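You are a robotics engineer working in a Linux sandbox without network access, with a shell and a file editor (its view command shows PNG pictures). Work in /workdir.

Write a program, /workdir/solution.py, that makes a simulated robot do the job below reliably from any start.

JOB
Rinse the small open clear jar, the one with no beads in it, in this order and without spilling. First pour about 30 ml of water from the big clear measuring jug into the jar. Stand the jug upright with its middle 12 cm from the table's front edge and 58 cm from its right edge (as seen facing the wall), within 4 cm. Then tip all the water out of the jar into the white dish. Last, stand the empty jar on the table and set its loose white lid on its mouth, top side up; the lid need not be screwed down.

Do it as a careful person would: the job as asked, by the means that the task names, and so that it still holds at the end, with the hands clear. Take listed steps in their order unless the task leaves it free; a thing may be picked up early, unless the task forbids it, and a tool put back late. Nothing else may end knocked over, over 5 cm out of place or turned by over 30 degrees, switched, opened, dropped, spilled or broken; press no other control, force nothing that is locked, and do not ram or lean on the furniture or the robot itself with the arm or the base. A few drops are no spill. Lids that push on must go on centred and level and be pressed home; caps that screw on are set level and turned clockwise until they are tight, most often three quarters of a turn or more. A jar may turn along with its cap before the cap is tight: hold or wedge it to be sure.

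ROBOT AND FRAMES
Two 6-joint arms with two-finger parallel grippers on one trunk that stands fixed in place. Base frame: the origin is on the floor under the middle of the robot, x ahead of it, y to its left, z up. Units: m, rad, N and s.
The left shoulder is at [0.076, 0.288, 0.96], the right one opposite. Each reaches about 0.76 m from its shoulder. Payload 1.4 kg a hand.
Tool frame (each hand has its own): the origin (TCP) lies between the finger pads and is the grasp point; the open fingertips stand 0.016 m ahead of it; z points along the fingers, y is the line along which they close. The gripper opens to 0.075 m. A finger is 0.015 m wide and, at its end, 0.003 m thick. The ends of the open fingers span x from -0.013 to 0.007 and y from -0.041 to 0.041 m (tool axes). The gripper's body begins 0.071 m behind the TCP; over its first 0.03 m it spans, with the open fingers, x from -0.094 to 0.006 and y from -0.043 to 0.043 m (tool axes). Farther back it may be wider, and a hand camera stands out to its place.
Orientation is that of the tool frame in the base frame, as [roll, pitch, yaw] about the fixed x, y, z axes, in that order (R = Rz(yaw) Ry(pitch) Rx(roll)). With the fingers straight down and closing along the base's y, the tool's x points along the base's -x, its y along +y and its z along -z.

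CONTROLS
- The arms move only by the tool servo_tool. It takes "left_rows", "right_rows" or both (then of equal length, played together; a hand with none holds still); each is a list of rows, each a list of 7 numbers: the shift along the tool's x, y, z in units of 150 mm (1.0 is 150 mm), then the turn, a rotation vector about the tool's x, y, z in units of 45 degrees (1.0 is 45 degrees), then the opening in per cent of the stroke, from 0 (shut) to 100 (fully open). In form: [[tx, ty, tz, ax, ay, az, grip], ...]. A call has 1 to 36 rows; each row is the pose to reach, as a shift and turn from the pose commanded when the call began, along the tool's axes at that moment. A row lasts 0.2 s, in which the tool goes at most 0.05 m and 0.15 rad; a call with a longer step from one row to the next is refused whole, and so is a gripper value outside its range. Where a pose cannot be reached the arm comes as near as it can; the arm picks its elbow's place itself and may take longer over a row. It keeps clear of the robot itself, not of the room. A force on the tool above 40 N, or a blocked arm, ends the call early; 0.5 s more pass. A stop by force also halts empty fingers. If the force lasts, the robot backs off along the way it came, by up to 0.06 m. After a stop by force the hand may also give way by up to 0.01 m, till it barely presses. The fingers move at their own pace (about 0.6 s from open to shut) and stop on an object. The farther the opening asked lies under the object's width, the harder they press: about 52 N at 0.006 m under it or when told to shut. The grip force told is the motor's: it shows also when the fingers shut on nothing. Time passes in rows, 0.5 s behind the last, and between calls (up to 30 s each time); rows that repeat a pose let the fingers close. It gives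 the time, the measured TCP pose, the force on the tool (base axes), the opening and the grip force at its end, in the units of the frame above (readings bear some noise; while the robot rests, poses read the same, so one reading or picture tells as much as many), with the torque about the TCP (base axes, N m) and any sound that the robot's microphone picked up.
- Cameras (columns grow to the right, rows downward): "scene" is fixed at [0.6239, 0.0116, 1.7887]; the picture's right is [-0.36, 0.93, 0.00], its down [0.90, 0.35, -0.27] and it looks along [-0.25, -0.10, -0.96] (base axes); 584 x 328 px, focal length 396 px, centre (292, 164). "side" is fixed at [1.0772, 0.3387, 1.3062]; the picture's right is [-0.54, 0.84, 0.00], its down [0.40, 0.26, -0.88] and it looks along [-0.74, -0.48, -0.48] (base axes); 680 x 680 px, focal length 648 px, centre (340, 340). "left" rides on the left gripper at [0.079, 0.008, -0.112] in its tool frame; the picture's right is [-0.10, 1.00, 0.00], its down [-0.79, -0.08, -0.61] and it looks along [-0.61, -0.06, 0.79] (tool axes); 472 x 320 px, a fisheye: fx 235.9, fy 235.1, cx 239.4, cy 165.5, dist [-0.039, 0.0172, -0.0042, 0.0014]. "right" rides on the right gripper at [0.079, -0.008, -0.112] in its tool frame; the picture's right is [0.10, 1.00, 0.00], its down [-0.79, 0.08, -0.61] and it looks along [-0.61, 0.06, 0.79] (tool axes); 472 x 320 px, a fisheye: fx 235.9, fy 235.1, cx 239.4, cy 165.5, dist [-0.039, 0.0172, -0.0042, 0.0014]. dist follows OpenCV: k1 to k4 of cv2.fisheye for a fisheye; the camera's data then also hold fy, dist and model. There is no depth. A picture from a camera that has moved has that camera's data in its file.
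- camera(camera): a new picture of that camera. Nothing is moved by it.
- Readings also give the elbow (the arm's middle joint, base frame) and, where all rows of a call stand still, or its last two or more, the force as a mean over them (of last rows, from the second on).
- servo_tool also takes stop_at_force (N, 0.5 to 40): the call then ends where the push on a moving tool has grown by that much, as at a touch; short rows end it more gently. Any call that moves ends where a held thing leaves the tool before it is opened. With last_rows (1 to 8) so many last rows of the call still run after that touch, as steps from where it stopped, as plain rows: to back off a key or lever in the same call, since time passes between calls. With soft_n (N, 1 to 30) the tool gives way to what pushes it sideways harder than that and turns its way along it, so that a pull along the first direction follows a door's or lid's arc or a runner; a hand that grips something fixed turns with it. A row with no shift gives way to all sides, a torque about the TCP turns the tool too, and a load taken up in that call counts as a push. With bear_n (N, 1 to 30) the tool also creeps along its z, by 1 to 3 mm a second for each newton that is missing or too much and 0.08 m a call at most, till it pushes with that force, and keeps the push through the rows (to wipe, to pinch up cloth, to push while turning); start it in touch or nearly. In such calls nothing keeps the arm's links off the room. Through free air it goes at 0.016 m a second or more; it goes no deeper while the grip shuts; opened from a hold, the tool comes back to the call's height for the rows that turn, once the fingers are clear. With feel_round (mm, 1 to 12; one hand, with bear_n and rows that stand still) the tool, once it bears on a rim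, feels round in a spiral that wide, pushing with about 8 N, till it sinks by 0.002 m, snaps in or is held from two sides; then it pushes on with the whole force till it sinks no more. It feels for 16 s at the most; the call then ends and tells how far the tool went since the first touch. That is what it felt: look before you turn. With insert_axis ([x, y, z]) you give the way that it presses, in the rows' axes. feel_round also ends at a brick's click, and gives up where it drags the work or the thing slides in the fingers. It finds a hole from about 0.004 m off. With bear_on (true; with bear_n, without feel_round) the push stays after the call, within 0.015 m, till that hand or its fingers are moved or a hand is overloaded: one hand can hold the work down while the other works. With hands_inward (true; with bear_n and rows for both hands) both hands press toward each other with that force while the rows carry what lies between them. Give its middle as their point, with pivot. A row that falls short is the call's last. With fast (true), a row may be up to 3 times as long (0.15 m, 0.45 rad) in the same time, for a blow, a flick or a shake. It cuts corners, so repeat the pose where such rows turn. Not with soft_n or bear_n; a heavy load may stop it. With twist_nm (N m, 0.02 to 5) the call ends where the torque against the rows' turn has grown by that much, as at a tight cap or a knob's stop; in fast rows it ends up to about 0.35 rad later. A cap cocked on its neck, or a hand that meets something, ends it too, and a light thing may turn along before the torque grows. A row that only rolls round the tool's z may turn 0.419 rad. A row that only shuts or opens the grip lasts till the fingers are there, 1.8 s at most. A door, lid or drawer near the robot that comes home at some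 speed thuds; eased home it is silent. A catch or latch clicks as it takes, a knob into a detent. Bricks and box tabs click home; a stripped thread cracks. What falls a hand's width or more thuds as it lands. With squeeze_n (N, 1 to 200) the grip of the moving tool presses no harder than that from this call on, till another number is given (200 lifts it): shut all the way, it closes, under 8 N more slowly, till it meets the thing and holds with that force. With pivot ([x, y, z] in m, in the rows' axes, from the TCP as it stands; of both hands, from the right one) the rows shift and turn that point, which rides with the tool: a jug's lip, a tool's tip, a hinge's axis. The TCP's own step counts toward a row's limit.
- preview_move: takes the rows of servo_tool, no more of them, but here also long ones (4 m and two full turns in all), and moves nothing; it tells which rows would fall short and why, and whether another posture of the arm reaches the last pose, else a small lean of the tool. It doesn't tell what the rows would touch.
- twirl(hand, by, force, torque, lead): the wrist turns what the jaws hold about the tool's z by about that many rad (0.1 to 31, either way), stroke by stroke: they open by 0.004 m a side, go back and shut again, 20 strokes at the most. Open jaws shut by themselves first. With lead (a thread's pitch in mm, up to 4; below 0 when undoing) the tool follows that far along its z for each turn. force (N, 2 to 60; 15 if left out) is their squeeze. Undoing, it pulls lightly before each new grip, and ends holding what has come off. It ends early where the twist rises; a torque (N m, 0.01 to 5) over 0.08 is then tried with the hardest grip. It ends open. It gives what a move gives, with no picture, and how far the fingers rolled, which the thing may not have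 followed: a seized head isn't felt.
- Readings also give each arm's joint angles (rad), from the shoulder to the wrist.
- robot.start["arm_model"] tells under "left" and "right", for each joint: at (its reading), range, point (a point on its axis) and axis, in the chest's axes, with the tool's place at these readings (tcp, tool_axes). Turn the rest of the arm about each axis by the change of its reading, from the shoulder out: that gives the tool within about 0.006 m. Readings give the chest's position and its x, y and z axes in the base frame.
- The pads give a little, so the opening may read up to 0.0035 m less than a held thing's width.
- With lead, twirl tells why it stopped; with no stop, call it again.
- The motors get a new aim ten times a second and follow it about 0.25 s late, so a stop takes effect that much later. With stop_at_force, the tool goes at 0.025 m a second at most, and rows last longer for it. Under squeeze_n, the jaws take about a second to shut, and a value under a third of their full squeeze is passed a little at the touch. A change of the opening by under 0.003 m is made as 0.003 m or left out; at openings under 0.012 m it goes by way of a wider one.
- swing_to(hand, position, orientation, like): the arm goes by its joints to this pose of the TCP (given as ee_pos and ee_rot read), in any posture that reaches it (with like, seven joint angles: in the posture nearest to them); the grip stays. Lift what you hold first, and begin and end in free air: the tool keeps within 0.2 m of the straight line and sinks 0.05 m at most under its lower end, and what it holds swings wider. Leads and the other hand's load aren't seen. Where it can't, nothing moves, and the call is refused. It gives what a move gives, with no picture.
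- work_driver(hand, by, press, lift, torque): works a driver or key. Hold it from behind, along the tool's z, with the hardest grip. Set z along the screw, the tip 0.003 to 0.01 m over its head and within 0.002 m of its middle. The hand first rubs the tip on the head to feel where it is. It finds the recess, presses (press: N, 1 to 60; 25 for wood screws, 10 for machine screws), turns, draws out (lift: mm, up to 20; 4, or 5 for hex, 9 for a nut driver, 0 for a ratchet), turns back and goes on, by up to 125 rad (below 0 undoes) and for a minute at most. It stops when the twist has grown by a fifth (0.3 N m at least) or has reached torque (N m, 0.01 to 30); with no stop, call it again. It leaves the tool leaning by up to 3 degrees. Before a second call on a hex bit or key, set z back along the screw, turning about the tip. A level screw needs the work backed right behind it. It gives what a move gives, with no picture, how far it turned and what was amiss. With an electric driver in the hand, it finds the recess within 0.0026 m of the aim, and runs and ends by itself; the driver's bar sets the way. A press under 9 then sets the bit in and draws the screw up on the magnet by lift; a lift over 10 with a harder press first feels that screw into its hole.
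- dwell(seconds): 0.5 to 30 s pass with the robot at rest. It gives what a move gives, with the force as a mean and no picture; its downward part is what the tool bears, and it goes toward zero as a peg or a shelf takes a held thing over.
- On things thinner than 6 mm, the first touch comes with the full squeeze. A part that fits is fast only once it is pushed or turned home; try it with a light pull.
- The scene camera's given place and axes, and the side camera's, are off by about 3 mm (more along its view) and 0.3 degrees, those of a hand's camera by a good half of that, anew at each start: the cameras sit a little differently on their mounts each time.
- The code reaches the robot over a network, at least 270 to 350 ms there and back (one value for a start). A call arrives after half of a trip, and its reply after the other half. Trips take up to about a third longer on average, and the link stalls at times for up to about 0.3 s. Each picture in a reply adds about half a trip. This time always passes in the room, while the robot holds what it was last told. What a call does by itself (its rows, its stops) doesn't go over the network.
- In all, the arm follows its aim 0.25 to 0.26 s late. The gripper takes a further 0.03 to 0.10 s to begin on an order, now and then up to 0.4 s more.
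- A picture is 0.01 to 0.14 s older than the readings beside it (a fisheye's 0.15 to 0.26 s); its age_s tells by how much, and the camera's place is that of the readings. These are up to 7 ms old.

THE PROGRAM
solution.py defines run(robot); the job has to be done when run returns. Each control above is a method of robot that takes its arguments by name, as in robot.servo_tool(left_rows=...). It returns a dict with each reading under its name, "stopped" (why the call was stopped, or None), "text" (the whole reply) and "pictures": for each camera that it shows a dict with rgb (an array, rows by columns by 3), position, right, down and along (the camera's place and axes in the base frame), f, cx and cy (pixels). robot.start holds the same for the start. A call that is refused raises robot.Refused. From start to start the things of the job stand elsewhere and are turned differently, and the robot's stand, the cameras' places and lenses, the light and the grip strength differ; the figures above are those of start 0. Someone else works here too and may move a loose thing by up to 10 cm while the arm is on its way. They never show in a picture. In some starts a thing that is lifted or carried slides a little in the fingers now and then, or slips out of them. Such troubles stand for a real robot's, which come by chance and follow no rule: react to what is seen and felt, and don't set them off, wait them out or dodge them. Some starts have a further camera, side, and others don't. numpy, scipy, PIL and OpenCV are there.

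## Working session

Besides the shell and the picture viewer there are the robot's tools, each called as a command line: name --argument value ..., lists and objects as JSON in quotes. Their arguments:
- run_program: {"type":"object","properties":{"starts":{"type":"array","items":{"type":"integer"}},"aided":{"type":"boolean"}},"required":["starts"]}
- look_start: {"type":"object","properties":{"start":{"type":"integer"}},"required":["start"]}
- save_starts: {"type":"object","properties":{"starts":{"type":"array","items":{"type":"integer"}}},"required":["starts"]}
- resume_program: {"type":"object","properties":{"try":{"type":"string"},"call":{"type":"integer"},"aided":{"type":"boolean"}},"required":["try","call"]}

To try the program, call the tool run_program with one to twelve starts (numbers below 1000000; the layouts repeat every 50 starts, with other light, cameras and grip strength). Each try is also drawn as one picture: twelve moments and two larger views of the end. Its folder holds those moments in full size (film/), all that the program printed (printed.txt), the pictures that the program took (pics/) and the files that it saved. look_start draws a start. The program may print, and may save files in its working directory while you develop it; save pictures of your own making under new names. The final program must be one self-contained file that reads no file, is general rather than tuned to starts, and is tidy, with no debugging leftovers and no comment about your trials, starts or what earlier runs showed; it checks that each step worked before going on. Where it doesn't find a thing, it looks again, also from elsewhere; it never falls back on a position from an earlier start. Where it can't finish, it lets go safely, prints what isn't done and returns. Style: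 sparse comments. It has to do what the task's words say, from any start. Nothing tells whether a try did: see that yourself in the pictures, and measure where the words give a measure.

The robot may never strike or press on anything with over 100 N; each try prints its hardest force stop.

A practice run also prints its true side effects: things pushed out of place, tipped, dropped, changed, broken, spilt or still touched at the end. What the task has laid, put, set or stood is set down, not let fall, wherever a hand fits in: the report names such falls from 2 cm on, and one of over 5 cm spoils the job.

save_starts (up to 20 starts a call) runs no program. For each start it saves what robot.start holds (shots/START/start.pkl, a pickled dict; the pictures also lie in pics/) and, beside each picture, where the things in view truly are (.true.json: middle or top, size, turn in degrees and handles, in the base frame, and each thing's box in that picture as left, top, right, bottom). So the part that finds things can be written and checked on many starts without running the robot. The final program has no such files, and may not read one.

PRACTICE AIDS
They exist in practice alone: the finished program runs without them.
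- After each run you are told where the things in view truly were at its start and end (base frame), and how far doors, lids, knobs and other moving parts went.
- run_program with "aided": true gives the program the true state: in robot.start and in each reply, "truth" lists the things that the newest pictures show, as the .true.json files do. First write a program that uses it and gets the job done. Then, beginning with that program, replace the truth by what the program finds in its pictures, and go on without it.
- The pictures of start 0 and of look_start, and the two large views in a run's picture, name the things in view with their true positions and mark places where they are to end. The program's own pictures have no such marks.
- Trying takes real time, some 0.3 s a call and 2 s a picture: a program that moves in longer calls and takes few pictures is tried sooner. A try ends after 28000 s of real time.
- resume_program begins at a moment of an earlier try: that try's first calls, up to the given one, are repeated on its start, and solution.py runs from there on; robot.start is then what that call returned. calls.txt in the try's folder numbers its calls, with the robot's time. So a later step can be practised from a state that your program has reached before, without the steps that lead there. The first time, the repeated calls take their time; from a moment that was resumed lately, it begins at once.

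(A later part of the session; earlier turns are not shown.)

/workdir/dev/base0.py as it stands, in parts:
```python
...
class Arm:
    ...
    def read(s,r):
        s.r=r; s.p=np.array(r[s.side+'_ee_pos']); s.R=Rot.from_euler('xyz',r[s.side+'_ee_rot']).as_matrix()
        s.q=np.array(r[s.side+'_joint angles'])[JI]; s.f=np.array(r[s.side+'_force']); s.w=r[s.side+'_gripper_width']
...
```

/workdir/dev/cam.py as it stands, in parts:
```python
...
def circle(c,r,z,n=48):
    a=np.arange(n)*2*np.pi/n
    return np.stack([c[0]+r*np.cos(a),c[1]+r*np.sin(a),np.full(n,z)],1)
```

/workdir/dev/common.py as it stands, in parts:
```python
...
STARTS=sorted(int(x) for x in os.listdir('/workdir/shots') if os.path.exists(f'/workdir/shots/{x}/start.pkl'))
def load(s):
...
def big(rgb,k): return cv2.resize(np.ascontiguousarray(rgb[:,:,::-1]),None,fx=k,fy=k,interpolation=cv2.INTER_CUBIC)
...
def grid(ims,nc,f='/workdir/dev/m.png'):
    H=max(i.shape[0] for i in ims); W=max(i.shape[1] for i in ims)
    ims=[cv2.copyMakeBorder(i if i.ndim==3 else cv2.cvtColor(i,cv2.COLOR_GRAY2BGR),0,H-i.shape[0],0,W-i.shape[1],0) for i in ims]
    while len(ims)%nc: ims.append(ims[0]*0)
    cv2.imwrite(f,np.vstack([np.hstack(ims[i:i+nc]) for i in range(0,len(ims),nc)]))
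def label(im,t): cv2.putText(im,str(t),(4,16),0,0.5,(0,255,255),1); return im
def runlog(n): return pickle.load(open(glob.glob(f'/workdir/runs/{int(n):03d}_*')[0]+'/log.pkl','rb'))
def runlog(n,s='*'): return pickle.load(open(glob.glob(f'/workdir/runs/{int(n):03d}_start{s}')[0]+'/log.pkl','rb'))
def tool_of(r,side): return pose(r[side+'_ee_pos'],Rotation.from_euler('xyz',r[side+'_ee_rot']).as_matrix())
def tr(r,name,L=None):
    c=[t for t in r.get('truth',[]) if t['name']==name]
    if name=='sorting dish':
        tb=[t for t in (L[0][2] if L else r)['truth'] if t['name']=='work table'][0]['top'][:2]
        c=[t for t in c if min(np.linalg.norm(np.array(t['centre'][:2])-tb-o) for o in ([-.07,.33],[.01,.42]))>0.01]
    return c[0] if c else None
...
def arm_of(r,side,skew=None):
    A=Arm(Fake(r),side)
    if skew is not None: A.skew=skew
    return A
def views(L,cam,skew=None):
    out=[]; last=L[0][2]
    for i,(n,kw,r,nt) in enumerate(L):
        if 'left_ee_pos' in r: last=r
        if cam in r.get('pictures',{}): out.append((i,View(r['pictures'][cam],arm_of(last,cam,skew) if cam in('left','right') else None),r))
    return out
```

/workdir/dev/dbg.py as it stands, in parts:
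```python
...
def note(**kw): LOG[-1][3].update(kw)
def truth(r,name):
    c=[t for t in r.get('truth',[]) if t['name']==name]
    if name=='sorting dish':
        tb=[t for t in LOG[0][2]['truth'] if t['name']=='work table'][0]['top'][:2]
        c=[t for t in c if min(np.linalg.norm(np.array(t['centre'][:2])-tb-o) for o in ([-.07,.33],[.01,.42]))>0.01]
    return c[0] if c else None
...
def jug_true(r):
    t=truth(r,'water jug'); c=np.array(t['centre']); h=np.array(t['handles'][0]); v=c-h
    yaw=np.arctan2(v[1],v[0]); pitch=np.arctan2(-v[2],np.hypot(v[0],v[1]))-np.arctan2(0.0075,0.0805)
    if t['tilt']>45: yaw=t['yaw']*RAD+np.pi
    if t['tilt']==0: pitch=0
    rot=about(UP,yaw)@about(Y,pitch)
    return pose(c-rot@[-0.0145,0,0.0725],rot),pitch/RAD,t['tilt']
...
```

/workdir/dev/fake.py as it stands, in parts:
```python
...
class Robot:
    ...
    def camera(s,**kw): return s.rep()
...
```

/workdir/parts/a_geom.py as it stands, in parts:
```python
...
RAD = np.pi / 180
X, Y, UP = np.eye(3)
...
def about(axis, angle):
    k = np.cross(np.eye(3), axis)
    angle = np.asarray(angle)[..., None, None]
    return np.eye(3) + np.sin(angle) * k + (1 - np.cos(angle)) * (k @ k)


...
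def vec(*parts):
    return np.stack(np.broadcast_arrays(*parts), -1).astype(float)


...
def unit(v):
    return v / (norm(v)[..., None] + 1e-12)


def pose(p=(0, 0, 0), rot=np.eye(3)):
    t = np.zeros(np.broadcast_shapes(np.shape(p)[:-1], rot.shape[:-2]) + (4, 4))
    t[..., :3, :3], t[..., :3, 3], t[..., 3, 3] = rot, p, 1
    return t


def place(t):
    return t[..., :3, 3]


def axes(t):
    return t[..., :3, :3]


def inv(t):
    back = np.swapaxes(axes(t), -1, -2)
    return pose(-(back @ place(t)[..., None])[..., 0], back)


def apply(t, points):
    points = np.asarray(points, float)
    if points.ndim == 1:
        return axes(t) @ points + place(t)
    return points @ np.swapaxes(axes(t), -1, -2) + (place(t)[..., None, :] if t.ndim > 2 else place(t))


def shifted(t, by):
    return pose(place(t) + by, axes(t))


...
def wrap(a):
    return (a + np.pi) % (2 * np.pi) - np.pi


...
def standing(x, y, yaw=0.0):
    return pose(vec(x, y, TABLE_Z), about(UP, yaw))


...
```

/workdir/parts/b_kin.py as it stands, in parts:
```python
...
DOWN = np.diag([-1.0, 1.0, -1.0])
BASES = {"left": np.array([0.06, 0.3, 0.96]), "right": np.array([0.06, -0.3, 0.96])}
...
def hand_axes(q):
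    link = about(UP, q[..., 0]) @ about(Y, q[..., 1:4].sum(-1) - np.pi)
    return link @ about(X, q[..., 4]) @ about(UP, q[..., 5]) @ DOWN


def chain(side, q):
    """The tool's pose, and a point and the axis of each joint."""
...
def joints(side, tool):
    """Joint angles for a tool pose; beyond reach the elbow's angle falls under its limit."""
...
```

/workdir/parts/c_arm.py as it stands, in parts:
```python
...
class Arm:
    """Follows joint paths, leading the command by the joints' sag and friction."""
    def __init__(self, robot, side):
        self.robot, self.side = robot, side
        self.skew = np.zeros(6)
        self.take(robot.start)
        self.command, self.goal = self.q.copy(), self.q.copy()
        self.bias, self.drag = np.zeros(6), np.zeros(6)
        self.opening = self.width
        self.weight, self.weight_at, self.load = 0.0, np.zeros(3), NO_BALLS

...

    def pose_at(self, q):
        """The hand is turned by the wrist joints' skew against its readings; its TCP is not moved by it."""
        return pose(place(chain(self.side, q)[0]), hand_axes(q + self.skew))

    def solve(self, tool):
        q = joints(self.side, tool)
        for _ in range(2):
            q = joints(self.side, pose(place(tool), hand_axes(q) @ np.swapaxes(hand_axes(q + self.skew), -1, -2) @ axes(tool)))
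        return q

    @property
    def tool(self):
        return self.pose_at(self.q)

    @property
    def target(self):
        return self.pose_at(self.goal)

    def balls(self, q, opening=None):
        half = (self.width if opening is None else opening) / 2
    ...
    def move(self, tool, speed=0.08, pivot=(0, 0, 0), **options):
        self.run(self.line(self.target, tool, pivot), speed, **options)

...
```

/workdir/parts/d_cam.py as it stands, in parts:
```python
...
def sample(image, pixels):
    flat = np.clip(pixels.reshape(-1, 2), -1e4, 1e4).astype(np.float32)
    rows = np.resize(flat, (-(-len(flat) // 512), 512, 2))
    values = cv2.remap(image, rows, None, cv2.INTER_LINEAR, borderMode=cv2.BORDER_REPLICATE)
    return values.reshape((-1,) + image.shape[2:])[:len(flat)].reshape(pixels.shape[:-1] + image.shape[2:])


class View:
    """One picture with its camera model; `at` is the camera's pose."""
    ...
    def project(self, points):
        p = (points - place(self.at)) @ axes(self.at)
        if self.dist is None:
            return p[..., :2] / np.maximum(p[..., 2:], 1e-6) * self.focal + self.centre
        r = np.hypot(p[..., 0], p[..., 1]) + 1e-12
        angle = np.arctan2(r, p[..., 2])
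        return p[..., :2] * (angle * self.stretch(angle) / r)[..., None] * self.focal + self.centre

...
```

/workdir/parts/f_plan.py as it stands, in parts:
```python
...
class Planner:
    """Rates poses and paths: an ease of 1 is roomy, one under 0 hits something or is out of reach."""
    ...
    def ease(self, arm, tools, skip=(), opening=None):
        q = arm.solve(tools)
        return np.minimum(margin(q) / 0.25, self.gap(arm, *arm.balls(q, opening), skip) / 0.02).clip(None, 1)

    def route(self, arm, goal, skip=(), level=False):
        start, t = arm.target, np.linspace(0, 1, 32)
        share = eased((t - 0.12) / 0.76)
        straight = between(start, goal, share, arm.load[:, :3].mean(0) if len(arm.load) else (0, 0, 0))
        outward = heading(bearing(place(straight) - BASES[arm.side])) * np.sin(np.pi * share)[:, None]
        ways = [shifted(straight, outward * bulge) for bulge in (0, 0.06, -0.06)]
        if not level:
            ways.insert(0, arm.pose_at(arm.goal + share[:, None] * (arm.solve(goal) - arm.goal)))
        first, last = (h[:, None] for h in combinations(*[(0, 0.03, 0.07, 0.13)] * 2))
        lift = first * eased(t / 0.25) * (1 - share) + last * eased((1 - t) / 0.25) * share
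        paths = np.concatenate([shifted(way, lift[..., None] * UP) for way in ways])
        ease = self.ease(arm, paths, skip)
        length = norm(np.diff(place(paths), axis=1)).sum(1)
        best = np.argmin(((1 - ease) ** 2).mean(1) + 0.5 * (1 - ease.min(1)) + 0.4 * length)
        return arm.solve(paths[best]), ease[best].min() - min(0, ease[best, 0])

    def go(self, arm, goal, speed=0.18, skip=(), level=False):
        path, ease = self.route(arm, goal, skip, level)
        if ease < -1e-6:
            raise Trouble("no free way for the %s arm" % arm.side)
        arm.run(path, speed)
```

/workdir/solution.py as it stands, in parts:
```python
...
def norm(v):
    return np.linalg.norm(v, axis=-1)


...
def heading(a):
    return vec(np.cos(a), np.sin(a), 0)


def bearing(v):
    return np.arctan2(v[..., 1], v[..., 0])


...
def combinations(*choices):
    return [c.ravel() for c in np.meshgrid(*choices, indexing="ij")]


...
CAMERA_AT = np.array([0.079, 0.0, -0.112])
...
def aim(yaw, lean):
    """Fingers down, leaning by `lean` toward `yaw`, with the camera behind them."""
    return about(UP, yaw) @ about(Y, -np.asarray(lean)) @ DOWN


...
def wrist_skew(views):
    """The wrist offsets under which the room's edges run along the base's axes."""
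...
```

```bash
cd /workdir; cat > dev/t.py <<'E'
exec(open('dev/common.py').read())
from scipy.optimize import least_squares
sk=np.r_[0,0,0,np.array([-1.3398,0.8733,-2.942])*RAD]
for n in (10,12):
    L=runlog(n); data=[]
    for i,(nm,kw,r,nt) in enumerate(L):
        if nm=='servo_tool' and r['right_gripper_width']<0.025 and r['right_gripper_width']>0.015:
            t=tr(r,'water jug')
            if t: data.append((joints('right',tool_of(r,'right')),np.array(t['centre']),np.array(t['handles'][0]),i))
    q=np.array([d[0] for d in data]); c=np.array([d[2] for d in data])
    def res(p,model):
        if model=='pres0': T=pose(place(chain('right',q)[0]),hand_axes(q+sk))
        if model=='shift': T=shifted(chain('right',q+sk)[0],p[3:6])
        return np.r_[(apply(T,p[:3])-c).ravel()*1e3,p[3:]*20]
    for m in('pres0','shift'):
        r=least_squares(res,np.zeros(6),args=(m,)); print(n,m,len(q),'rms',r.fun[:-3].std().round(2),np.round(r.x*1e3,1))
    q0=joints('right',tool_of(L[0][2],'right')); print(q0/RAD,'wrist-only error at start',(place(chain('right',q0+sk)[0])-place(chain('right',q0)[0]))*1e3)
E
python3 dev/t.py; cat dev/align.py; cat dev/p5.py
```

```text
10 pres0 22 rms 1.44 [ 25.1   3.2 -10.2   0.    0.    0. ]
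10 shift 22 rms 0.62 [ 24.4   0.4 -11.7  -3.6  -5.3  -2.6]
[ 0.2276 26.8044 93.3685 59.9975 -0.3212  0.2648] wrist-only error at start [ 5.6557  4.8157 -0.9551]
12 pres0 26 rms 1.49 [25.4  3.8 -8.2  0.   0.   0. ]
12 shift 26 rms 0.56 [25.8 -1.  -7.8 -4.6 -3.6 -1.2]
[ 0.2276 26.8044 93.3685 59.9975 -0.3212  0.2648] wrist-only error at start [ 5.6557  4.8157 -0.9551]
from scipy.optimize import least_squares, minimize
def samp(im,uv): 
    uv=np.asarray(uv,np.float32); sh=uv.shape[:-1]; u=uv.reshape(-1,2)
    return ndimage.map_coordinates(im,[u[:,1],u[:,0]],order=1,mode='nearest').reshape(sh)
def feat(V): return np.log(V.rgb.astype(np.float32).mean(2)+30)
def handmask(V):
    m=np.ones(V.rgb.shape[:2],np.float32); cv2.fillPoly(m,[np.array([[230,122],[246,122],[320,230],[375,240],[375,320],[105,320],[105,240],[160,230]])],0)
    yy,xx=np.mgrid[:320,:472]; m[np.hypot(xx-239,yy-165)>250]=0; m[:2]=0;m[-2:]=0;m[:,:2]=0;m[:,-2:]=0
    return m
def align(S,V,T,tb,x0=None):
    xs=np.arange(tb[0]-0.4,tb[0]+0.15,0.003); ys=np.arange(tb[1]-0.7,tb[1]+0.7,0.003)
    X,Y=np.meshgrid(xs,ys,indexing='ij'); P=np.stack([X,Y,X*0+0.767],-1)
    us=S.project(P); ms=(us[...,0]>2)&(us[...,0]<S.rgb.shape[1]-3)&(us[...,1]>2)&(us[...,1]<S.rgb.shape[0]-3)
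    A=samp(feat(S),us); F=feat(V); M=handmask(V); at0=V.at.copy(); C=inv(T)@at0
    ms&=np.linalg.norm(P-at0[:3,3],axis=-1)<0.55
    ms&=cv2.dilate(cv2.erode((A<np.median(A)-0.45).astype('u1'),np.ones((25,25))),np.ones((41,41)))==0
    def bp(a,m,s):
        g=lambda z,k: cv2.GaussianBlur(z.astype(np.float32),(0,0),k)
        return np.clip(g(a*m,s)/(g(m,s)+1e-4)-g(a*m,3*s)/(g(m,3*s)+1e-4),-0.12,0.12)*m
    def ncc(x,s):
        V.at=T@pose(x[3:]*0.003,turn(x[:3]*RAD))@C; uv=V.project(P).astype(np.float32)
        B=cv2.remap(F,uv[...,0],uv[...,1],1); m=(cv2.remap(M,uv[...,0],uv[...,1],1)*ms).astype(np.float32)
        a,b=bp(A,m,s),bp(B,m,s); return -(a*b).sum()/np.sqrt((a*a).sum()*(b*b).sum()+1e-9)
    if x0 is None: x0=min((np.array([a,b,0,0,0,0.]) for a in (-4,-2,0,2,4) for b in (-6,-4,-2,0,2,4,6)),key=lambda x:ncc(x,4))
    x=x0
    for s in(3,1.2):
        r=minimize(lambda x:ncc(x,s)+2e-4*(x[3:]@x[3:]),x,method='BFGS',options=dict(eps=0.08,maxiter=25,gtol=1e-3)); x=r.x
    sc=-ncc(x,1.2); V.at=at0
    return x,sc
def main(robot):
    L,R=Arm(robot,'left'),Arm(robot,'right')
    def jmove(A,q):
        n=int(np.abs(q-A.goal).max()/0.07)+2; t=np.arange(1,n+1)/n
        A.follow([A.goal+(q-A.goal)*s for s in t*t*(3-2*t)])
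    for A,s in((L,1),(R,-1)):
        A.opening=0.0
        A.move(pose([min(A.target[0,3],0.3),A.target[1,3],1.0],A.target[:3,:3]),speed=0.15)
        jmove(A,joints(A.side,pose([0.2,0.5*s,1.0],aim(s*0.9,0.2))))
    robot.camera(camera='scene'); robot.camera(camera='side')
    for A,s in((L,1),(R,-1)):
        for p,yaw,lean in (((0.38,0.25,0.98),0,0),((0.40,0.2,0.98),-70,0),((0.45,0.15,0.97),-20,20),((0.5,0.12,0.97),-70,30),((0.52,0.25,0.97),40,30),((0.6,0.15,0.97),-15,45),((0.5,0.05,0.97),-30,15),((0.35,0.1,1.05),0,-10),((0.33,0.3,0.97),-20,10)):
            q=joints(A.side,pose([p[0],p[1]*s,p[2]],aim(s*yaw*RAD,lean*RAD)))
            if margin(q)<0.02: print('skip',p,yaw,lean); continue
            jmove(A,q); robot.camera(camera=A.side)
        jmove(A,joints(A.side,pose([0.2,0.5*s,1.0],aim(s*0.9,0.2))))
```

```bash
cd /workdir; cat > dev/t.py <<'E'
exec(open('dev/common.py').read())
from scipy.optimize import least_squares
def collect(sets,side):
    data=[]
    for n,rng,name,g in sets:
        L=runlog(n)
        for i in rng:
            nm,kw,r,nt=L[i]
            if nm=='servo_tool':
                t=tr(r,name)
                if t and i+1<len(L) and L[i+1][0]=='camera' and tr(L[i+1][2],name): t=tr(L[i+1][2],name)
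                if t and (side=='left' or 0.015<r['right_gripper_width']<0.025): data.append((g,joints(side,tool_of(r,side)),np.array(t['centre'] if side=='left' else t['handles'][0])))
    return [np.array([d[k] for d in data]) for k in range(3)]
for side,sk,sets in(('left',[-3.4146,-0.5438,-2.5605],((13,range(8,43),'spare bead jar',0),(14,range(1,14),'spare bead jar',0),(13,range(54,72),'jar lid',1))),
   ('right',[-1.3398,0.8733,-2.942],((10,range(1,len(runlog(10))),'water jug',0),(12,range(1,len(runlog(12))),'water jug',1)))):
    sk=np.r_[0,0,0,np.array(sk)*RAD]; g,q,c=collect(sets,side)
    qs=joints(side,tool_of(load(44)[0],side)); qn=joints(side,pose(BASES[side]+[0.3,0,0],DOWN))
    err=lambda q: place(chain(side,q+sk)[0])-place(chain(side,q)[0])
    def res(p,m):
        T=chain(side,q+sk)[0]
        T=shifted(T,{'pres':-err(q),'start':-err(qs),'nom':-err(qn),'nomrot':-about(UP,q[:,0])@err(qn),'none':0,'free':p[6:],'freerot':about(UP,q[:,0])@p[6:]}[m])
        h=p[:6].reshape(2,3)[g]
        return np.r_[((axes(T)@h[...,None])[...,0]+place(T)-c).ravel()*1e3,p[6:]*20]
    print(side,err(qs)*1e3,err(qn)*1e3)
    for m in('pres','none','start','nom','nomrot','free','freerot'):
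        r=least_squares(res,np.zeros(9),args=(m,)); print('  ',m,'rms',r.fun[:-3].std().round(2),np.round(r.x*1e3,1))
E
python3 dev/t.py
```

```text
left [12.4178 -5.5532 -1.8125] [14.4351  0.3872 -2.2026]
   pres rms 2.85 [11.9  2.9  4.1  1.9 -4.4 14.3  0.   0.   0. ]
   none rms 3.84 [14.2 10.   3.5 15.9 -3.9 11.3  0.   0.   0. ]
   start rms 1.91 [14.7  1.6 10.2  3.8 -2.9 17.7  0.   0.   0. ]
   nom rms 1.16 [11.6  1.5  9.   4.9  3.3 17.7  0.   0.   0. ]
   nomrot rms 1.43 [11.5 -1.   8.2  3.2 -4.4 18.3  0.   0.   0. ]
   free rms 0.95 [ 12.5   1.9   9.2   5.1   1.3  17.6 -13.4   1.2   2.2]
   freerot rms 1.35 [ 11.1  -1.1   6.5   2.2  -3.6  16.4 -14.7  -1.2   0.1]
right [ 5.6557  4.8157 -0.9551] [ 5.6874  4.7927 -0.908 ]
   pres rms 1.47 [ 25.    3.3 -10.2  25.4   3.8  -8.2   0.    0.    0. ]
   none rms 1.51 [ 30.5  -1.5 -11.4  30.9  -0.7  -9.3   0.    0.    0. ]
   start rms 0.93 [24.5 -1.4 -8.2 25.5 -0.8 -5.4  0.   0.   0. ]
   nom rms 0.92 [24.5 -1.4 -8.3 25.5 -0.8 -5.5  0.   0.   0. ]
   nomrot rms 1.02 [26.   3.2 -8.5 26.7  3.6 -5.9  0.   0.   0. ]
   free rms 0.59 [ 24.9  -0.9 -11.   25.5  -0.4  -8.1  -4.3  -4.2  -1.7]
   freerot rms 0.86 [ 25.3  -1.1 -10.5  26.   -0.8  -7.9  -5.6  -0.3  -1.2]
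```

```bash
cd /workdir; cat > dev/t.py <<'E'
exec(open('dev/common.py').read())
ims=[]
for s in (44,21,7):
    L=runlog(11,s); J=np.array(tr(L[0][2],'water jug')['centre'])
    for i,v,r in views(L,'right')[1:]:
        u=v.project(J)
        if 70<u[0]<400 and 50<u[1]<220 and len([x for x in ims if x[0]==s])<3: ims.append((s,label(big(v.rgb,1.15),(s,i))))
L=runlog(12)
for i,v,r in views(L,'right')[4:7]: ims.append((0,label(big(v.rgb,1.15),(12,i))))
grid([x[1] for x in ims],3)
E
python3 dev/t.py
```

```text
(no output)
```

View /workdir/dev/m.png

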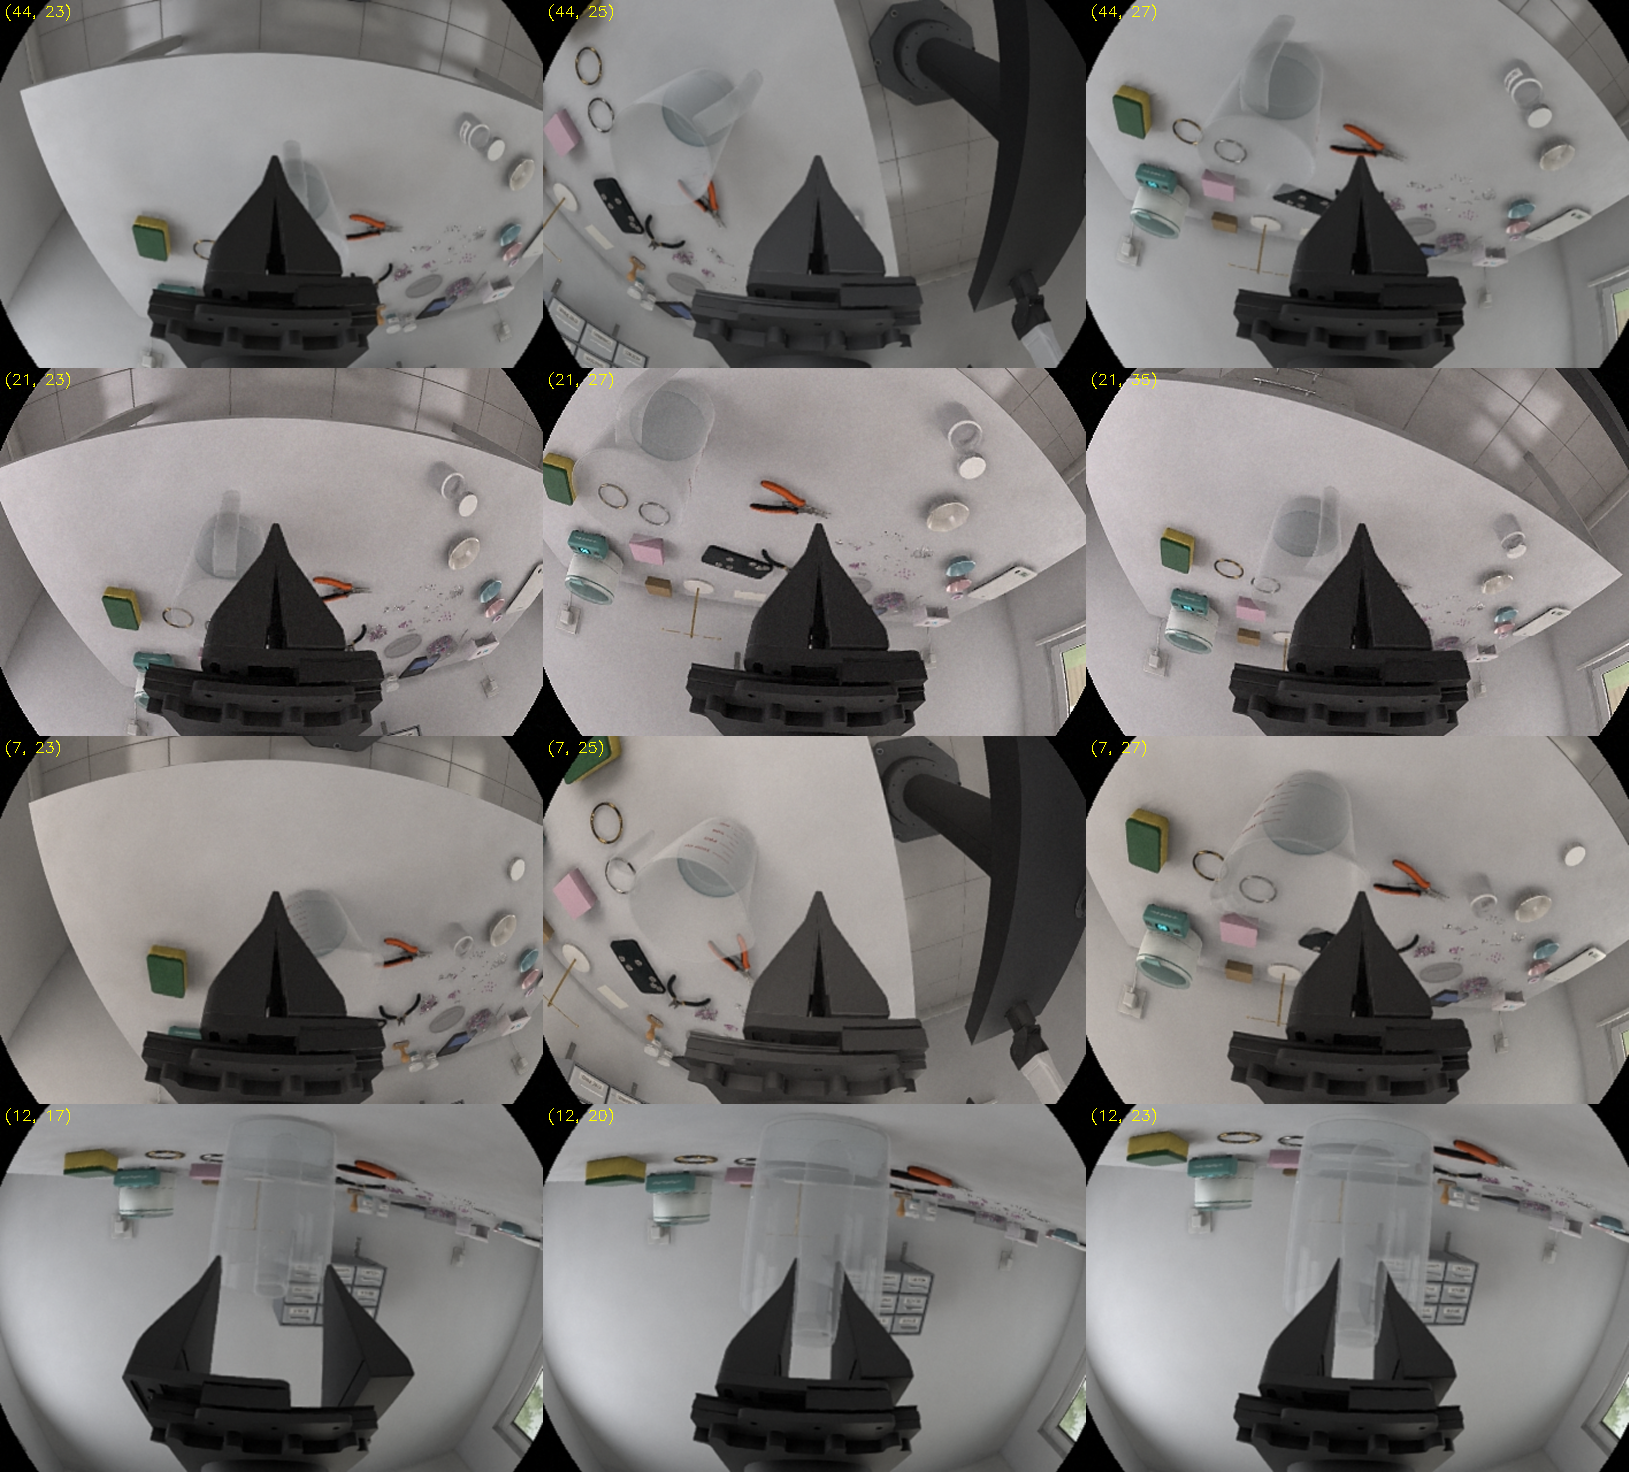

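```bash
cd /workdir; cat >> dev/common.py <<'E'

def jug_of(t):
    c=np.array(t['centre']); h=np.array(t['handles'][0]); v=c-h
    yaw=np.arctan2(v[1],v[0]); pitch=np.arctan2(-v[2],np.hypot(v[0],v[1]))-np.arctan2(0.0075,0.0805)
    y2=t['yaw']*RAD+np.pi
    if t['tilt']>45 or (t['tilt']==0 and abs(wrap(y2-yaw))<0.03): yaw=y2
    if t['tilt']==0: pitch=0
    rot=about(UP,yaw)@about(Y,pitch)
    return pose(c-rot@[-0.0145,0,0.0725],rot)
def things_of(T):
    return dict(jug=jug_of(T['water jug']),**{k:standing(*T[n]['centre'][:2]) for k,n in(('jar','spare bead jar'),('lid','jar lid'),('dish','sorting dish')) if n in T})
E
cat > dev/t.py <<'E'
exec(open('dev/common.py').read())
xs=np.arange(-0.12,0.09,0.0005); zs=np.arange(0.165,-0.015,-0.0005); Xg,Zg=np.meshgrid(xs,zs); ims=[]
for s in STARTS:
    d,T=load(s)
    if 'side' not in d['pictures'] or 'water jug' not in T: continue
    v=View(d['pictures']['side']); J=jug_of(T['water jug']); c=unit(apply(inv(J),place(v.at)))
    if abs(c[0])<0.3:
        im=sample(v.rgb.astype(np.float32),v.project(apply(J,vec(Xg,0,Zg).reshape(-1,3)).reshape(Xg.shape+(3,))))
        m=np.median(im); im=np.clip((im-m)*4+128,0,255).astype('u1')[:,:,::-1].copy()
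        for x in np.arange(-0.12,0.09,0.02):
            for z in np.arange(0,0.17,0.02): cv2.circle(im,(int((x+0.12)*2000),int((0.165-z)*2000)),1,(0,255,255),-1)
        ims.append(label(im,(s,np.round(c,2))))
grid(ims[:8],4)
E
python3 dev/t.py
```

```text
(no output)
```

View /workdir/dev/m.png

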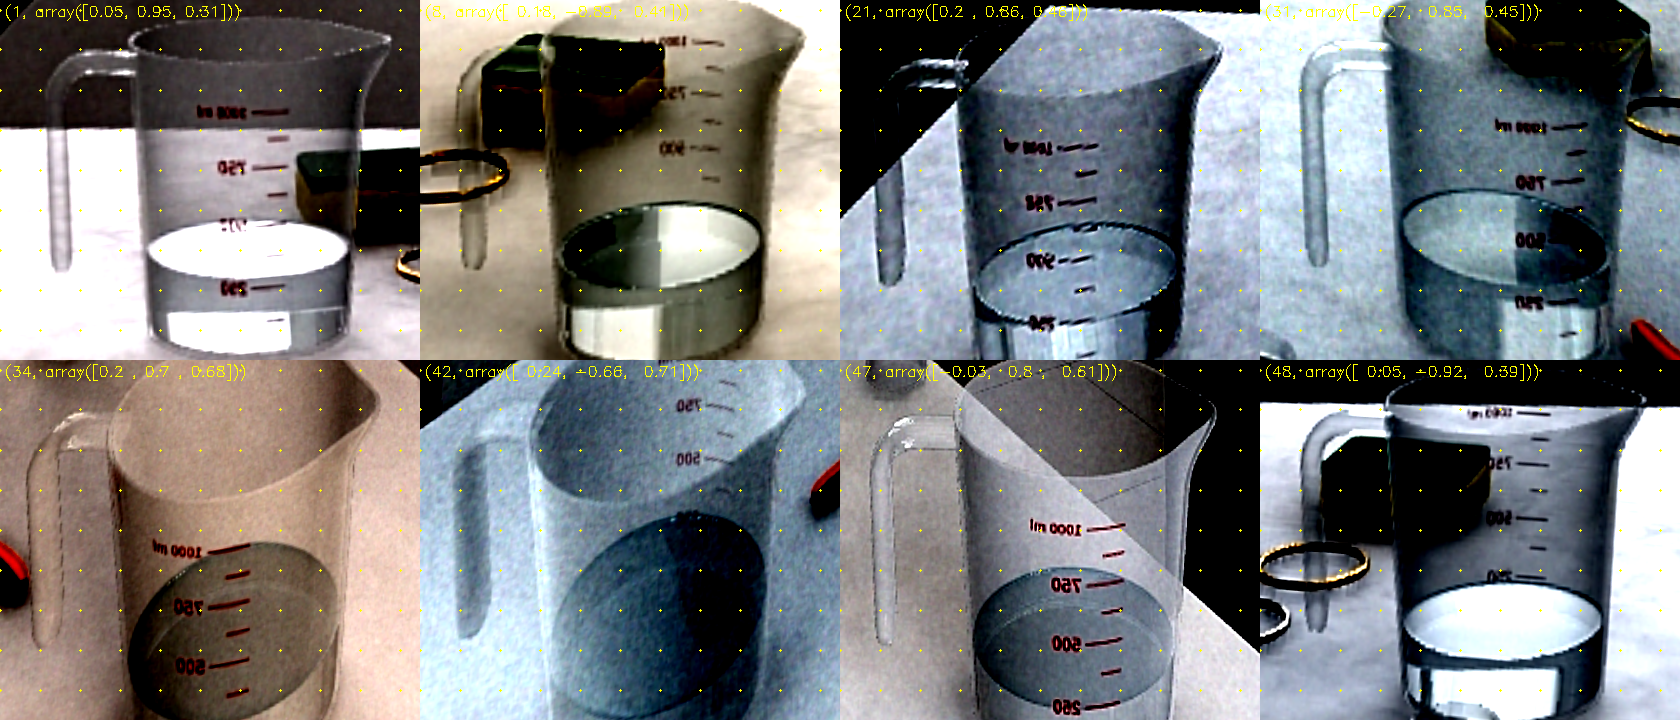

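```bash
cd /workdir; cat dev/p3.py; cat dev/p4.py; head -30 runs/007_start23/printed.txt | cut -c1-200; head -24 runs/006_start46/printed.txt | cut -c1-200
```

```text
def run(robot):
    try: main(Spy(robot))
    finally: dump()
def jugshow(R):
    t=truth(R.robot.last,'water jug')
    if t: print('     jug',t['centre'],t['yaw'],t['tilt'],t['handles'],'in tool',np.round(1e3*apply(inv(R.tool),t['centre']),1),np.round(1e3*apply(inv(R.tool),t['handles'][0]),1),'F',R.force,R.reply['right_ft_torque'])
lip=np.array([0.0715,0,0.145])
def GR(b,s,phi): return pose(rot_z(b)@[0.0565,s*0.007,0.119],rot_z(b)@rot_y(3*RAD)@aim(s*90*RAD,phi))
def main(robot):
    L,R=Arm(robot,'left'),Arm(robot,'right')
    t=truth(robot.start,'water jug'); a=t['yaw']*RAD+np.pi
    J=on_table(np.array(t['centre'])+0.0145*heading(a),a)
    jar=np.array(truth(robot.start,'spare bead jar')['centre'])
    L.opening=0.0; L.move(pose([0.33,0.33,0.98],aim(0,0.3)))
    R.move(shifted(R.target,[-0.03,0,0.08])); state(R,'up')
    G=pose([-0.0945,-0.002,0.085],aim(-90*RAD,50*RAD))
    print(joints('right',J@G),margin(joints('right',J@G)))
    R.grip(0.036)
    R.move(J@G@pose([0,0,-0.06])); state(R,'pre'); robot.camera(camera='right')
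    R.move(J@G,speed=0.06); state(R,'in'); jugshow(R); robot.camera(camera='right')
    R.grip(0); R.send([R.command]); state(R,'grip'); jugshow(R); robot.camera(camera='right'); robot.camera(camera='side')
    t=truth(robot.last,'water jug'); a=t['yaw']*RAD+np.pi
    J=on_table(np.array(t['centre'])+0.0145*heading(a),a)
    H=inv(R.tool)@J
    R.goal=R.q.copy()
    R.weight,R.weight_at=6.0,apply(H,[0,0,0.045])
    R.move(shifted(R.target,[0,0,0.03]),speed=0.04); state(R,'lift'); jugshow(R); robot.camera(camera='right')
    az=np.arctan2(jar[1]+0.3,jar[0]-0.06)+65*RAD
    def at(tilt,off=(0,0,0)):
        rot=rot_z(az)@rot_y(tilt*RAD); return pose(np.array([jar[0],jar[1],0.76+0.09])+off-rot@lip,rot)@inv(H)
    for tl,off in((10,-0.08*heading(az)+[0,0,0.08]),(30,-0.03*heading(az)+[0,0,0.06]),(45,(0,0,0.035)),(55,(0,0,0.012))):
        print(margin(joints('right',at(tl,off))))
        R.move(at(tl,off),speed=0.07); state(R,str(tl)); jugshow(R); robot.camera(camera='right')
    for cam in('scene','side'): robot.camera(camera=cam)
    j=np.array([jar[0],jar[1],0.8])
    for i,(yaw,lean,off) in enumerate(((-20,10,(-0.13,0.22,0.19)),(-30,15,(-0.08,0.21,0.16)))):
        rot=aim(yaw*RAD,lean*RAD)
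        T=pose(np.r_[jar[:2],0.76]+off-rot@[0.079,0,-0.112],rot); print(T[:3,3],margin(joints('left',T)))
        L.move(T); state(L,'look'); robot.camera(camera='left')
    for tilt in np.arange(57,68.1,1):
        R.move(at(tilt,(0,0,0.0)),speed=0.02); state(R,str(tilt)); jugshow(R); robot.camera(camera='left'); robot.camera(camera='side'); robot.camera(camera='right')
        if tilt in(60,63,66): robot.camera(camera='scene')
lip=np.array([0.0715,0,0.145])
def main(robot):
    L,R=Arm(robot,'left'),Arm(robot,'right')
    J=jug_true(robot.start)[0]
    jar=np.array(truth(robot.start,'spare bead jar')['centre']); jar[2]=0.76
    az=np.arctan2(jar[1]+0.3,jar[0]-0.06)
    def look(dist,h,lean,off=25,side=-80):
        a=az+side*RAD; rot=aim(a+off*RAD,lean*RAD)
        T=pose(jar-dist*heading(a)+[0,0,h]-rot@[0.079,0,-0.112],rot); print('look',T[:3,3],margin(joints('left',T)))
        return T
    L.opening=0.0; L.move(shifted(look(0.16,0.11,40),[0,0,0.1]),speed=0.2); L.move(look(0.16,0.11,40)); robot.camera(camera='left')
    G=pose([-0.077,0,0.095],aim(0,70*RAD))
    R.move(shifted(R.target,[-0.03,0,0.08]))
    print(margin(joints('right',J@G@pose([0,0,-0.07]))),margin(joints('right',J@G)))
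    R.move(J@G@pose([0,0,-0.07]),speed=0.2); state(R,'pre'); robot.camera(camera='right')
    R.move(J@G,speed=0.06); state(R,'in'); jugshow(R); robot.camera(camera='right')
    R.grip(0); R.send([R.command]); state(R,'grip'); H=jugshow(R); robot.camera(camera='right'); robot.camera(camera='side')
    R.goal=R.q.copy()
    R.weight,R.weight_at=6.0,apply(H,[0,0,0.045])
    R.move(shifted(R.target,[0,0,0.05]),speed=0.04); state(R,'lift'); jugshow(R); robot.camera(camera='right')
    R.take(robot.dwell(seconds=3)); H=jugshow(R)
    def at(tilt,off=(0,0,0)):
        rot=rot_z(az)@rot_y(tilt*RAD); return pose(jar+[0,0,0.083]-0.006*heading(az)+off-rot@lip,rot)@inv(H)
    for tl,off in((20,-0.07*heading(az)+[0,0,0.09]),(35,-0.03*heading(az)+[0,0,0.06]),(45,(0,0,0.035)),(52,(0,0,0.015)),(55,(0,0,0.008))):
        R.move(at(tl,off),speed=0.07); state(R,str(tl)); H=jugshow(R); robot.camera(camera='right')
    for cam in('scene','side'): robot.camera(camera=cam)
    print('jar',jar)
    for tilt in np.arange(57,70.1,1):
        R.move(at(tilt,(0,0,0.0)),speed=0.02); state(R,str(tilt)); jugshow(R); robot.camera(camera='left'); robot.camera(camera='left'); robot.camera(camera='right')
        if tilt in(60,63,66): robot.camera(camera='side')
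1 up r t1.9 dp [-0.4  0.  -0.3] dq [ 0.04  0.18 -0.06  0.16 -0.    0.19] bias [-0.  -0.2  0.1 -0.2  0.  -0.2] m0.28 w 0.075
[-0.0317  0.3101  2.0744 -0.0386  0.3014  0.2125] 0.9796149208706448
3 pre r t7.3 dp [-2.  -0.1 -1.3] dq [-0.05 -0.08  0.17  0.34  0.04 -0.18] bias [ 0.  -0.1 -0.  -0.5 -0.  -0. ] m1.12 w 0.04
5 in r t10.6 dp [2.5 0.7 3.3] dq [ 0.19 -0.16 -0.29 -0.17 -0.21  0.15] bias [-0.2  0.1  0.3 -0.3  0.2 -0.2] m0.97 w 0.04
     jug [0.481, -0.236, 0.832] -113.0 0 [[0.449, -0.31, 0.84]] in tool [51.9 43.7 20.2] [ 80.  -15.3 -27.6] F [0.1 0.1 1.6] [0.04, 0.06, 0.01]
8 grip r t13.3 dp [2.5 1.9 3.6] dq [ 0.3  -0.19 -0.26 -0.26 -0.2  -0.28] bias [-0.2  0.1  0.3 -0.3  0.2 -0.2] m0.97 w 0.0086
     jug [0.483, -0.238, 0.833] -113.0 0 [[0.451, -0.312, 0.84]] in tool [50.9 39.7 20.3] [ 79.4 -19.4 -27.1] F [-0.1 -0.5  2.8] [0.05, 0.49, 0.1]
11 lift r t16.3 dp [-3.9  0.7 -2.7] dq [ 0.06  0.09 -0.22  1.45  0.02 -0.14] bias [-0.2 -0.1  0.5 -1.8  0.1 -0. ] m1.07 w 0.0084
     jug [0.477, -0.239, 0.858] -113.0 1 [[0.446, -0.313, 0.866]] in tool [54.2 38.1 21.2] [ 81.8 -21.3 -25.8] F [ 0.1 -0.7 -7.5] [-0.13, -0.2, 0.03]
0.46345155027443197
13 10 r t24.9 dp [3.6 0.1 8.4] dq [-0.17 -1.18  0.82 -1.55  0.22 -0.11] bias [-0.   1.2 -0.3 -0.2 -0.1  0. ] m0.44 w 0.0084
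     jug [0.525, -0.092, 0.88] -50.0 10 [[0.575, -0.152, 0.901]] in tool [53.6 36.1 19.8] [ 82.1 -23.5 -26.7] F [-8.6 -2.3 -6. ] [0.0, -0.24, -0.05]
0.7143741281057814
15 30 r t28.5 dp [ 1.1 -0.3 -7.3] dq [ 0.01  1.31 -0.88  0.61 -0.26  0.14] bias [-0.  -0.2  0.5 -0.9  0.2 -0.1] m0.69 w 0.007
     jug [0.495, -0.062, 0.879] -50.0 27 [[0.539, -0.115, 0.922]] in tool [52.2 39.7 25.7] [ 84.7 -19.4 -19.5] F [ 7.   3.9 -2.5] [0.16, -0.13, 0.04]
0.8027081444739492
17 45 r t31.6 dp [-0.9  1.2  1. ] dq [ 0.08 -0.2   0.11 -0.12  0.26 -0.24] bias [-0.1  0.   0.4 -0.7 -0.1  0.2] m0.80 w 0.0068
     jug [0.476, -0.037, 0.89] -51.0 41 [[0.511, -0.081, 0.947]] in tool [51.1 40.  26.7] [ 84.3 -18.3 -16.9] F [ 5.7  3.4 -2.9] [0.18, -0.04, 0.04]
0.8502905929683138
19 55 r t34.1 dp [-0.6 -0.7  6.3] dq [ 0.05 -0.82  0.12  0.25 -0.17  0.36] bias [-0.1  0.9  0.3 -1.   0.1 -0.2] m0.84 w 0.0068
     jug [0.476, -0.036, 0.892] -51.0 51 [[0.504, -0.072, 0.959]] in tool [49.7 39.4 27.3] [ 83.6 -19.6 -16.7] F [ 1.4  0.5 -1.9] [0.24, 0.04, 0.03]
[0.402  0.1242 0.8696] 0.8029016115597991
24 look l t44.6 dp [10.3  3.9 11.1] dq [ 0.9  -1.54 -0.17 -1.15  0.47  0.68] bias [-1.   1.4  0.2  0.8 -0.3 -0.5] m0.82 w 0.075
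[0.36   0.095  0.8951] 0.747302487707961
!! 26 None ['left hand out of reach, approached as far as the arm can: row 3 (row 3: the arm would meet the other arm; short by 0.004 m and 0.035 rad)']
26 look l t46.7 dp [ 35.   31.7 -30.7] dq [ 12.58   3.81   2.96  -3.01 -21.67 -47.25] bias [-13.6  -2.4  -2.7   3.8  21.4  46.7] m0.73 w 0.0748
[0.3794 0.107  0.8823] 0.8206138711800384
Traceback (most recent call last):
1 up r t2.1 dp [-0.7  0.3 -0.3] dq [ 0.09  0.11  0.02  0.16 -0.    0.03] bias [-0.1 -0.1 -0.  -0.2  0.  -0. ] m0.19 w 0.075
[-0.005   0.7958  1.1251  1.2397  0.0488  0.372 ] 0.29626958961255845
3 pre r t6.8 dp [-1.  -0.4  2.1] dq [-0.15 -0.47  0.32  0.01  0.26  0.05] bias [ 0.1  0.4 -0.3 -0.2 -0.3 -0.1] m0.02 w 0.045
5 in r t9.9 dp [ 1.9 -0.8  1. ] dq [ 0.14  0.06 -0.37 -0.06 -0.64 -0.15] bias [-0.1  0.3  0.  -0.1  0.4  0.1] m0.31 w 0.045
     jug [0.467, -0.252, 0.832] 21.0 0 [[0.542, -0.222, 0.84]] in tool [-12.9  56.   48.3] [-93.7  57.4  40.5] F [ 0.3 -0.4  2.7] [0.03, 0.04, 0.05]
7 grip r t12.4 dp [3.2 0.8 1. ] dq [ 0.3   0.12 -0.52 -0.22 -0.48 -0.13] bias [-0.1  0.3  0.  -0.1  0.4  0.1] m0.31 w 0.0064
     jug [0.479, -0.253, 0.833] 11.0 1 [[0.558, -0.238, 0.839]] in tool [-21.9  49.7  47.2] [-101.    35.4   41.2] F [ 0.2 -0.6  2.9] [0.08, -0.26, 0.06]
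9 lift r t14.9 dp [ 2.1  1.4 -1.7] dq [ 0.1   0.35 -0.27 -0.31  0.21 -0.04] bias [-0.2  0.1  0.3  0.2  0.2  0.1] m0.17 w 0.0062
     jug [0.482, -0.253, 0.86] 11.0 0 [[0.561, -0.238, 0.867]] in tool [-22.   47.9  48.7] [-101.2   33.5   42. ] F [ 0.1 -1.1 -6.7] [-0.15, -0.01, 0.03]
10 again r t15.9 dp [ 0.1 -1.5 -0.1] dq [-0.25 -0.19  0.32 -0.29  0.19  0.31] bias [ 0.1  0.3 -0.   0.4  0.1 -0.2] m0.17 w 0.0062
     jug [0.48, -0.253, 0.861] 11.0 1 [[0.559, -0.238, 0.868]] in tool [-23.1  50.5  49.4] [-102.3   36.2   42.6] F [ 9.8  0.6 -2.1] [-0.15, -0.05, -0.02]
12 35 r t23.6 dp [-45.5 -38.9 -53.7] dq [-1.22 -6.52 22.06  1.46 -0.64 -0.74] bias [ 1.3  6.5  2.8 -2.   0.5  0.4] m0.00 w 0.0062
     jug [0.488, 0.02, 0.848] 51.0 18 [[0.535, 0.078, 0.878]] in tool [-21.5  48.2  46.9] [-100.9   35.3   43.5] F [-4.8 -7.3 11.5] [-0.41, 0.47, 0.15]
Traceback (most recent call last):
  File "solution.py", line 244, in run
    try: main(Spy(robot))
         ~~~~^^^^^^^^^^^^
  File "solution.py", line 273, in main
    R.move(at(45,(0,0,0.04)),speed=0.06); state(R,'45'); jugshow(R); robot.camera(camera='right')
    ~~~~~~^^^^^^^^^^^^^^^^^^^^^^^^^^^^^^
```

```bash
cd /workdir; python3 - <<'E'
s=open('parts/c_arm.py').read()
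a=s.index('    def pose_at(self, q):'); b=s.index('    @property\n    def tool')
s=s[:a]+'''    def calibrate(self, skew):
        """The wrist joints are skewed against their readings, which are right at the TCP for a hand that points down."""
        down = joints(self.side, pose(BASES[self.side] + 0.3 * X, DOWN))
        self.skew, self.offset = skew, place(chain(self.side, down)[0]) - place(chain(self.side, down + skew)[0])

    def pose_at(self, q):
        return shifted(chain(self.side, q + self.skew)[0], self.offset)

    def solve(self, tool):
        return joints(self.side, shifted(tool, -self.offset)) - self.skew

'''+s[b:]
s=s.replace("        self.skew = np.zeros(6)\n","        self.calibrate(np.zeros(6))\n")
open('parts/c_arm.py','w').write(s)
s=open('parts/f_plan.py').read()
s=s.replace('''    def route(self''','''    def viewpoint(self, arm, target, distance, sight, azimuth, elevation):
        """A free pose from which the hand's camera sees the target along `sight`, looking about that way."""
        yaw, lean, farther = combinations(np.arange(-180, 180, 8) * RAD, np.arange(-16, 57, 8) * RAD, (0, 0.03, 0.07))
        rot = aim(yaw, lean)
        rays = rot @ unit(np.array(sight))
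        tools = pose(target - (distance + farther[:, None]) * rays - rot @ CAMERA_AT, rot)
        wanted = heading(azimuth) * np.cos(elevation) - UP * np.sin(elevation)
        return tools[np.argmax(2 * self.ease(arm, tools).clip(None, 0.7) - norm(rays - wanted) - 4 * farther)]

    def route(self''')
open('parts/f_plan.py','w').write(s)
s=open('dev/common.py').read()
s=s.replace("A.skew=skew","A.calibrate(skew)")
open('dev/common.py','w').write(s)
E
cat > dev/p9.py <<'E'
class Table:
    def __init__(s): s.things={}
    def bare(s,p): return s.front+0.29-p[...,0]
def parked(side):
    s=1 if side=='left' else -1
    return pose([0.2,0.5*s,1.0],aim(s*0.9,0.2))
def main(robot):
    L,R=Arm(robot,'left'),Arm(robot,'right'); T=Table(); P=Planner((L,R),T)
    tb=truth(robot.start,'work table')['top']; T.front=tb[0]-0.4; T.right=tb[1]-0.75
    def see(cam,arm=None,tag=''):
        r=robot.camera(camera=cam); note(tag=tag,skew=arm.skew if arm else None); return View(r['pictures'][cam],arm)
    for A,s in((L,1),(R,-1)):
        A.opening=0.0
        if A.target[2,3]<0.95: A.move(pose([*place(A.target)[:2],0.96],aim(0,0.35)))
        Vs=[]
        for tool in(pose([0.45,0.28*s,0.99],aim(s*45*RAD,25*RAD)),pose([0.33,0.3*s,0.99],aim(-s*20*RAD,10*RAD)),parked(A.side)):
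            P.go(A,tool); Vs.append(see(A.side,A,'cal'))
        A.calibrate(wrist_skew(Vs)); print('skew',A.skew[3:]/RAD)
    see('scene',tag='survey'); r=robot.last
    T.things=dict(jug=jug_true(r)[0],**{k:standing(*truth(r,n)['centre'][:2]) for k,n in(('jar','spare bead jar'),('lid','jar lid'),('dish','sorting dish'))})
    def visit(A,tool,tag,opening=0.0):
        A.opening=opening
        try: P.go(A,tool); see(A.side,A,tag)
        except Trouble as e: print(tag,e)
    def hover(A,name,lean,z,up,back):
        p=place(T.things[name]); az=bearing(p-BASES[A.side]); yaw=az+np.arange(-60,61,10)*RAD
        G=pose(p+UP*(z+up)-back*heading(yaw),aim(yaw,lean*RAD)); return G[np.argmax(P.ease(A,G,(),0.075)-0.3*np.abs(yaw-az))]
    J=place(T.things['jug']); az=bearing(J-BASES['right'])
    for s in(1,-1): visit(R,P.viewpoint(R,J+UP*0.08,0.27,(-0.38,0.42*s,0.82),az+s*50*RAD,52*RAD),'jug')
    see('scene',tag='busy')
    visit(R,hover(R,'jar',45,0.03,0.06,0.03),'jar',0.075)
    R.opening=0; P.go(R,parked('right'))
    visit(L,hover(L,'jar',50,0.03,0.06,0.03),'jar',0.075); see('scene',tag='busy')
    visit(L,hover(L,'lid',20,0.016,0.045,0.01),'lid',0.075)
    visit(L,hover(L,'dish',15,0.1,0.02,0.0),'dish',0.043)
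    jar=place(T.things['jar']); a=bearing(jar-BASES['right'])-80*RAD
    visit(L,P.viewpoint(L,jar+UP*0.046,0.2,(-0.49,0.34,0.8),a,24*RAD),'watch')
E
python3 - <<'E'
exec(open('/workdir/dev/common.py').read())
d=unit(np.array([0.18,0,-0.079])); print(aim(22*RAD,38*RAD).T@d)
E
cat parts/*.py dev/dbg.py dev/p9.py > solution.py; python3 dev/fake.py 11 21 2>&1 | tail
```

```text
[-0.4216 -0.343   0.8394]
skew [-1.4218 -2.1572 -1.7972]
skew [-0.6296 -1.4248 -2.8146]
```

```bash
cd /workdir; sed -i 's/(-0.49,0.34,0.8)/(-0.42,-0.34,0.84)/' dev/p9.py; cat parts/*.py dev/dbg.py dev/p9.py > solution.py
```

```text
(no output)
```

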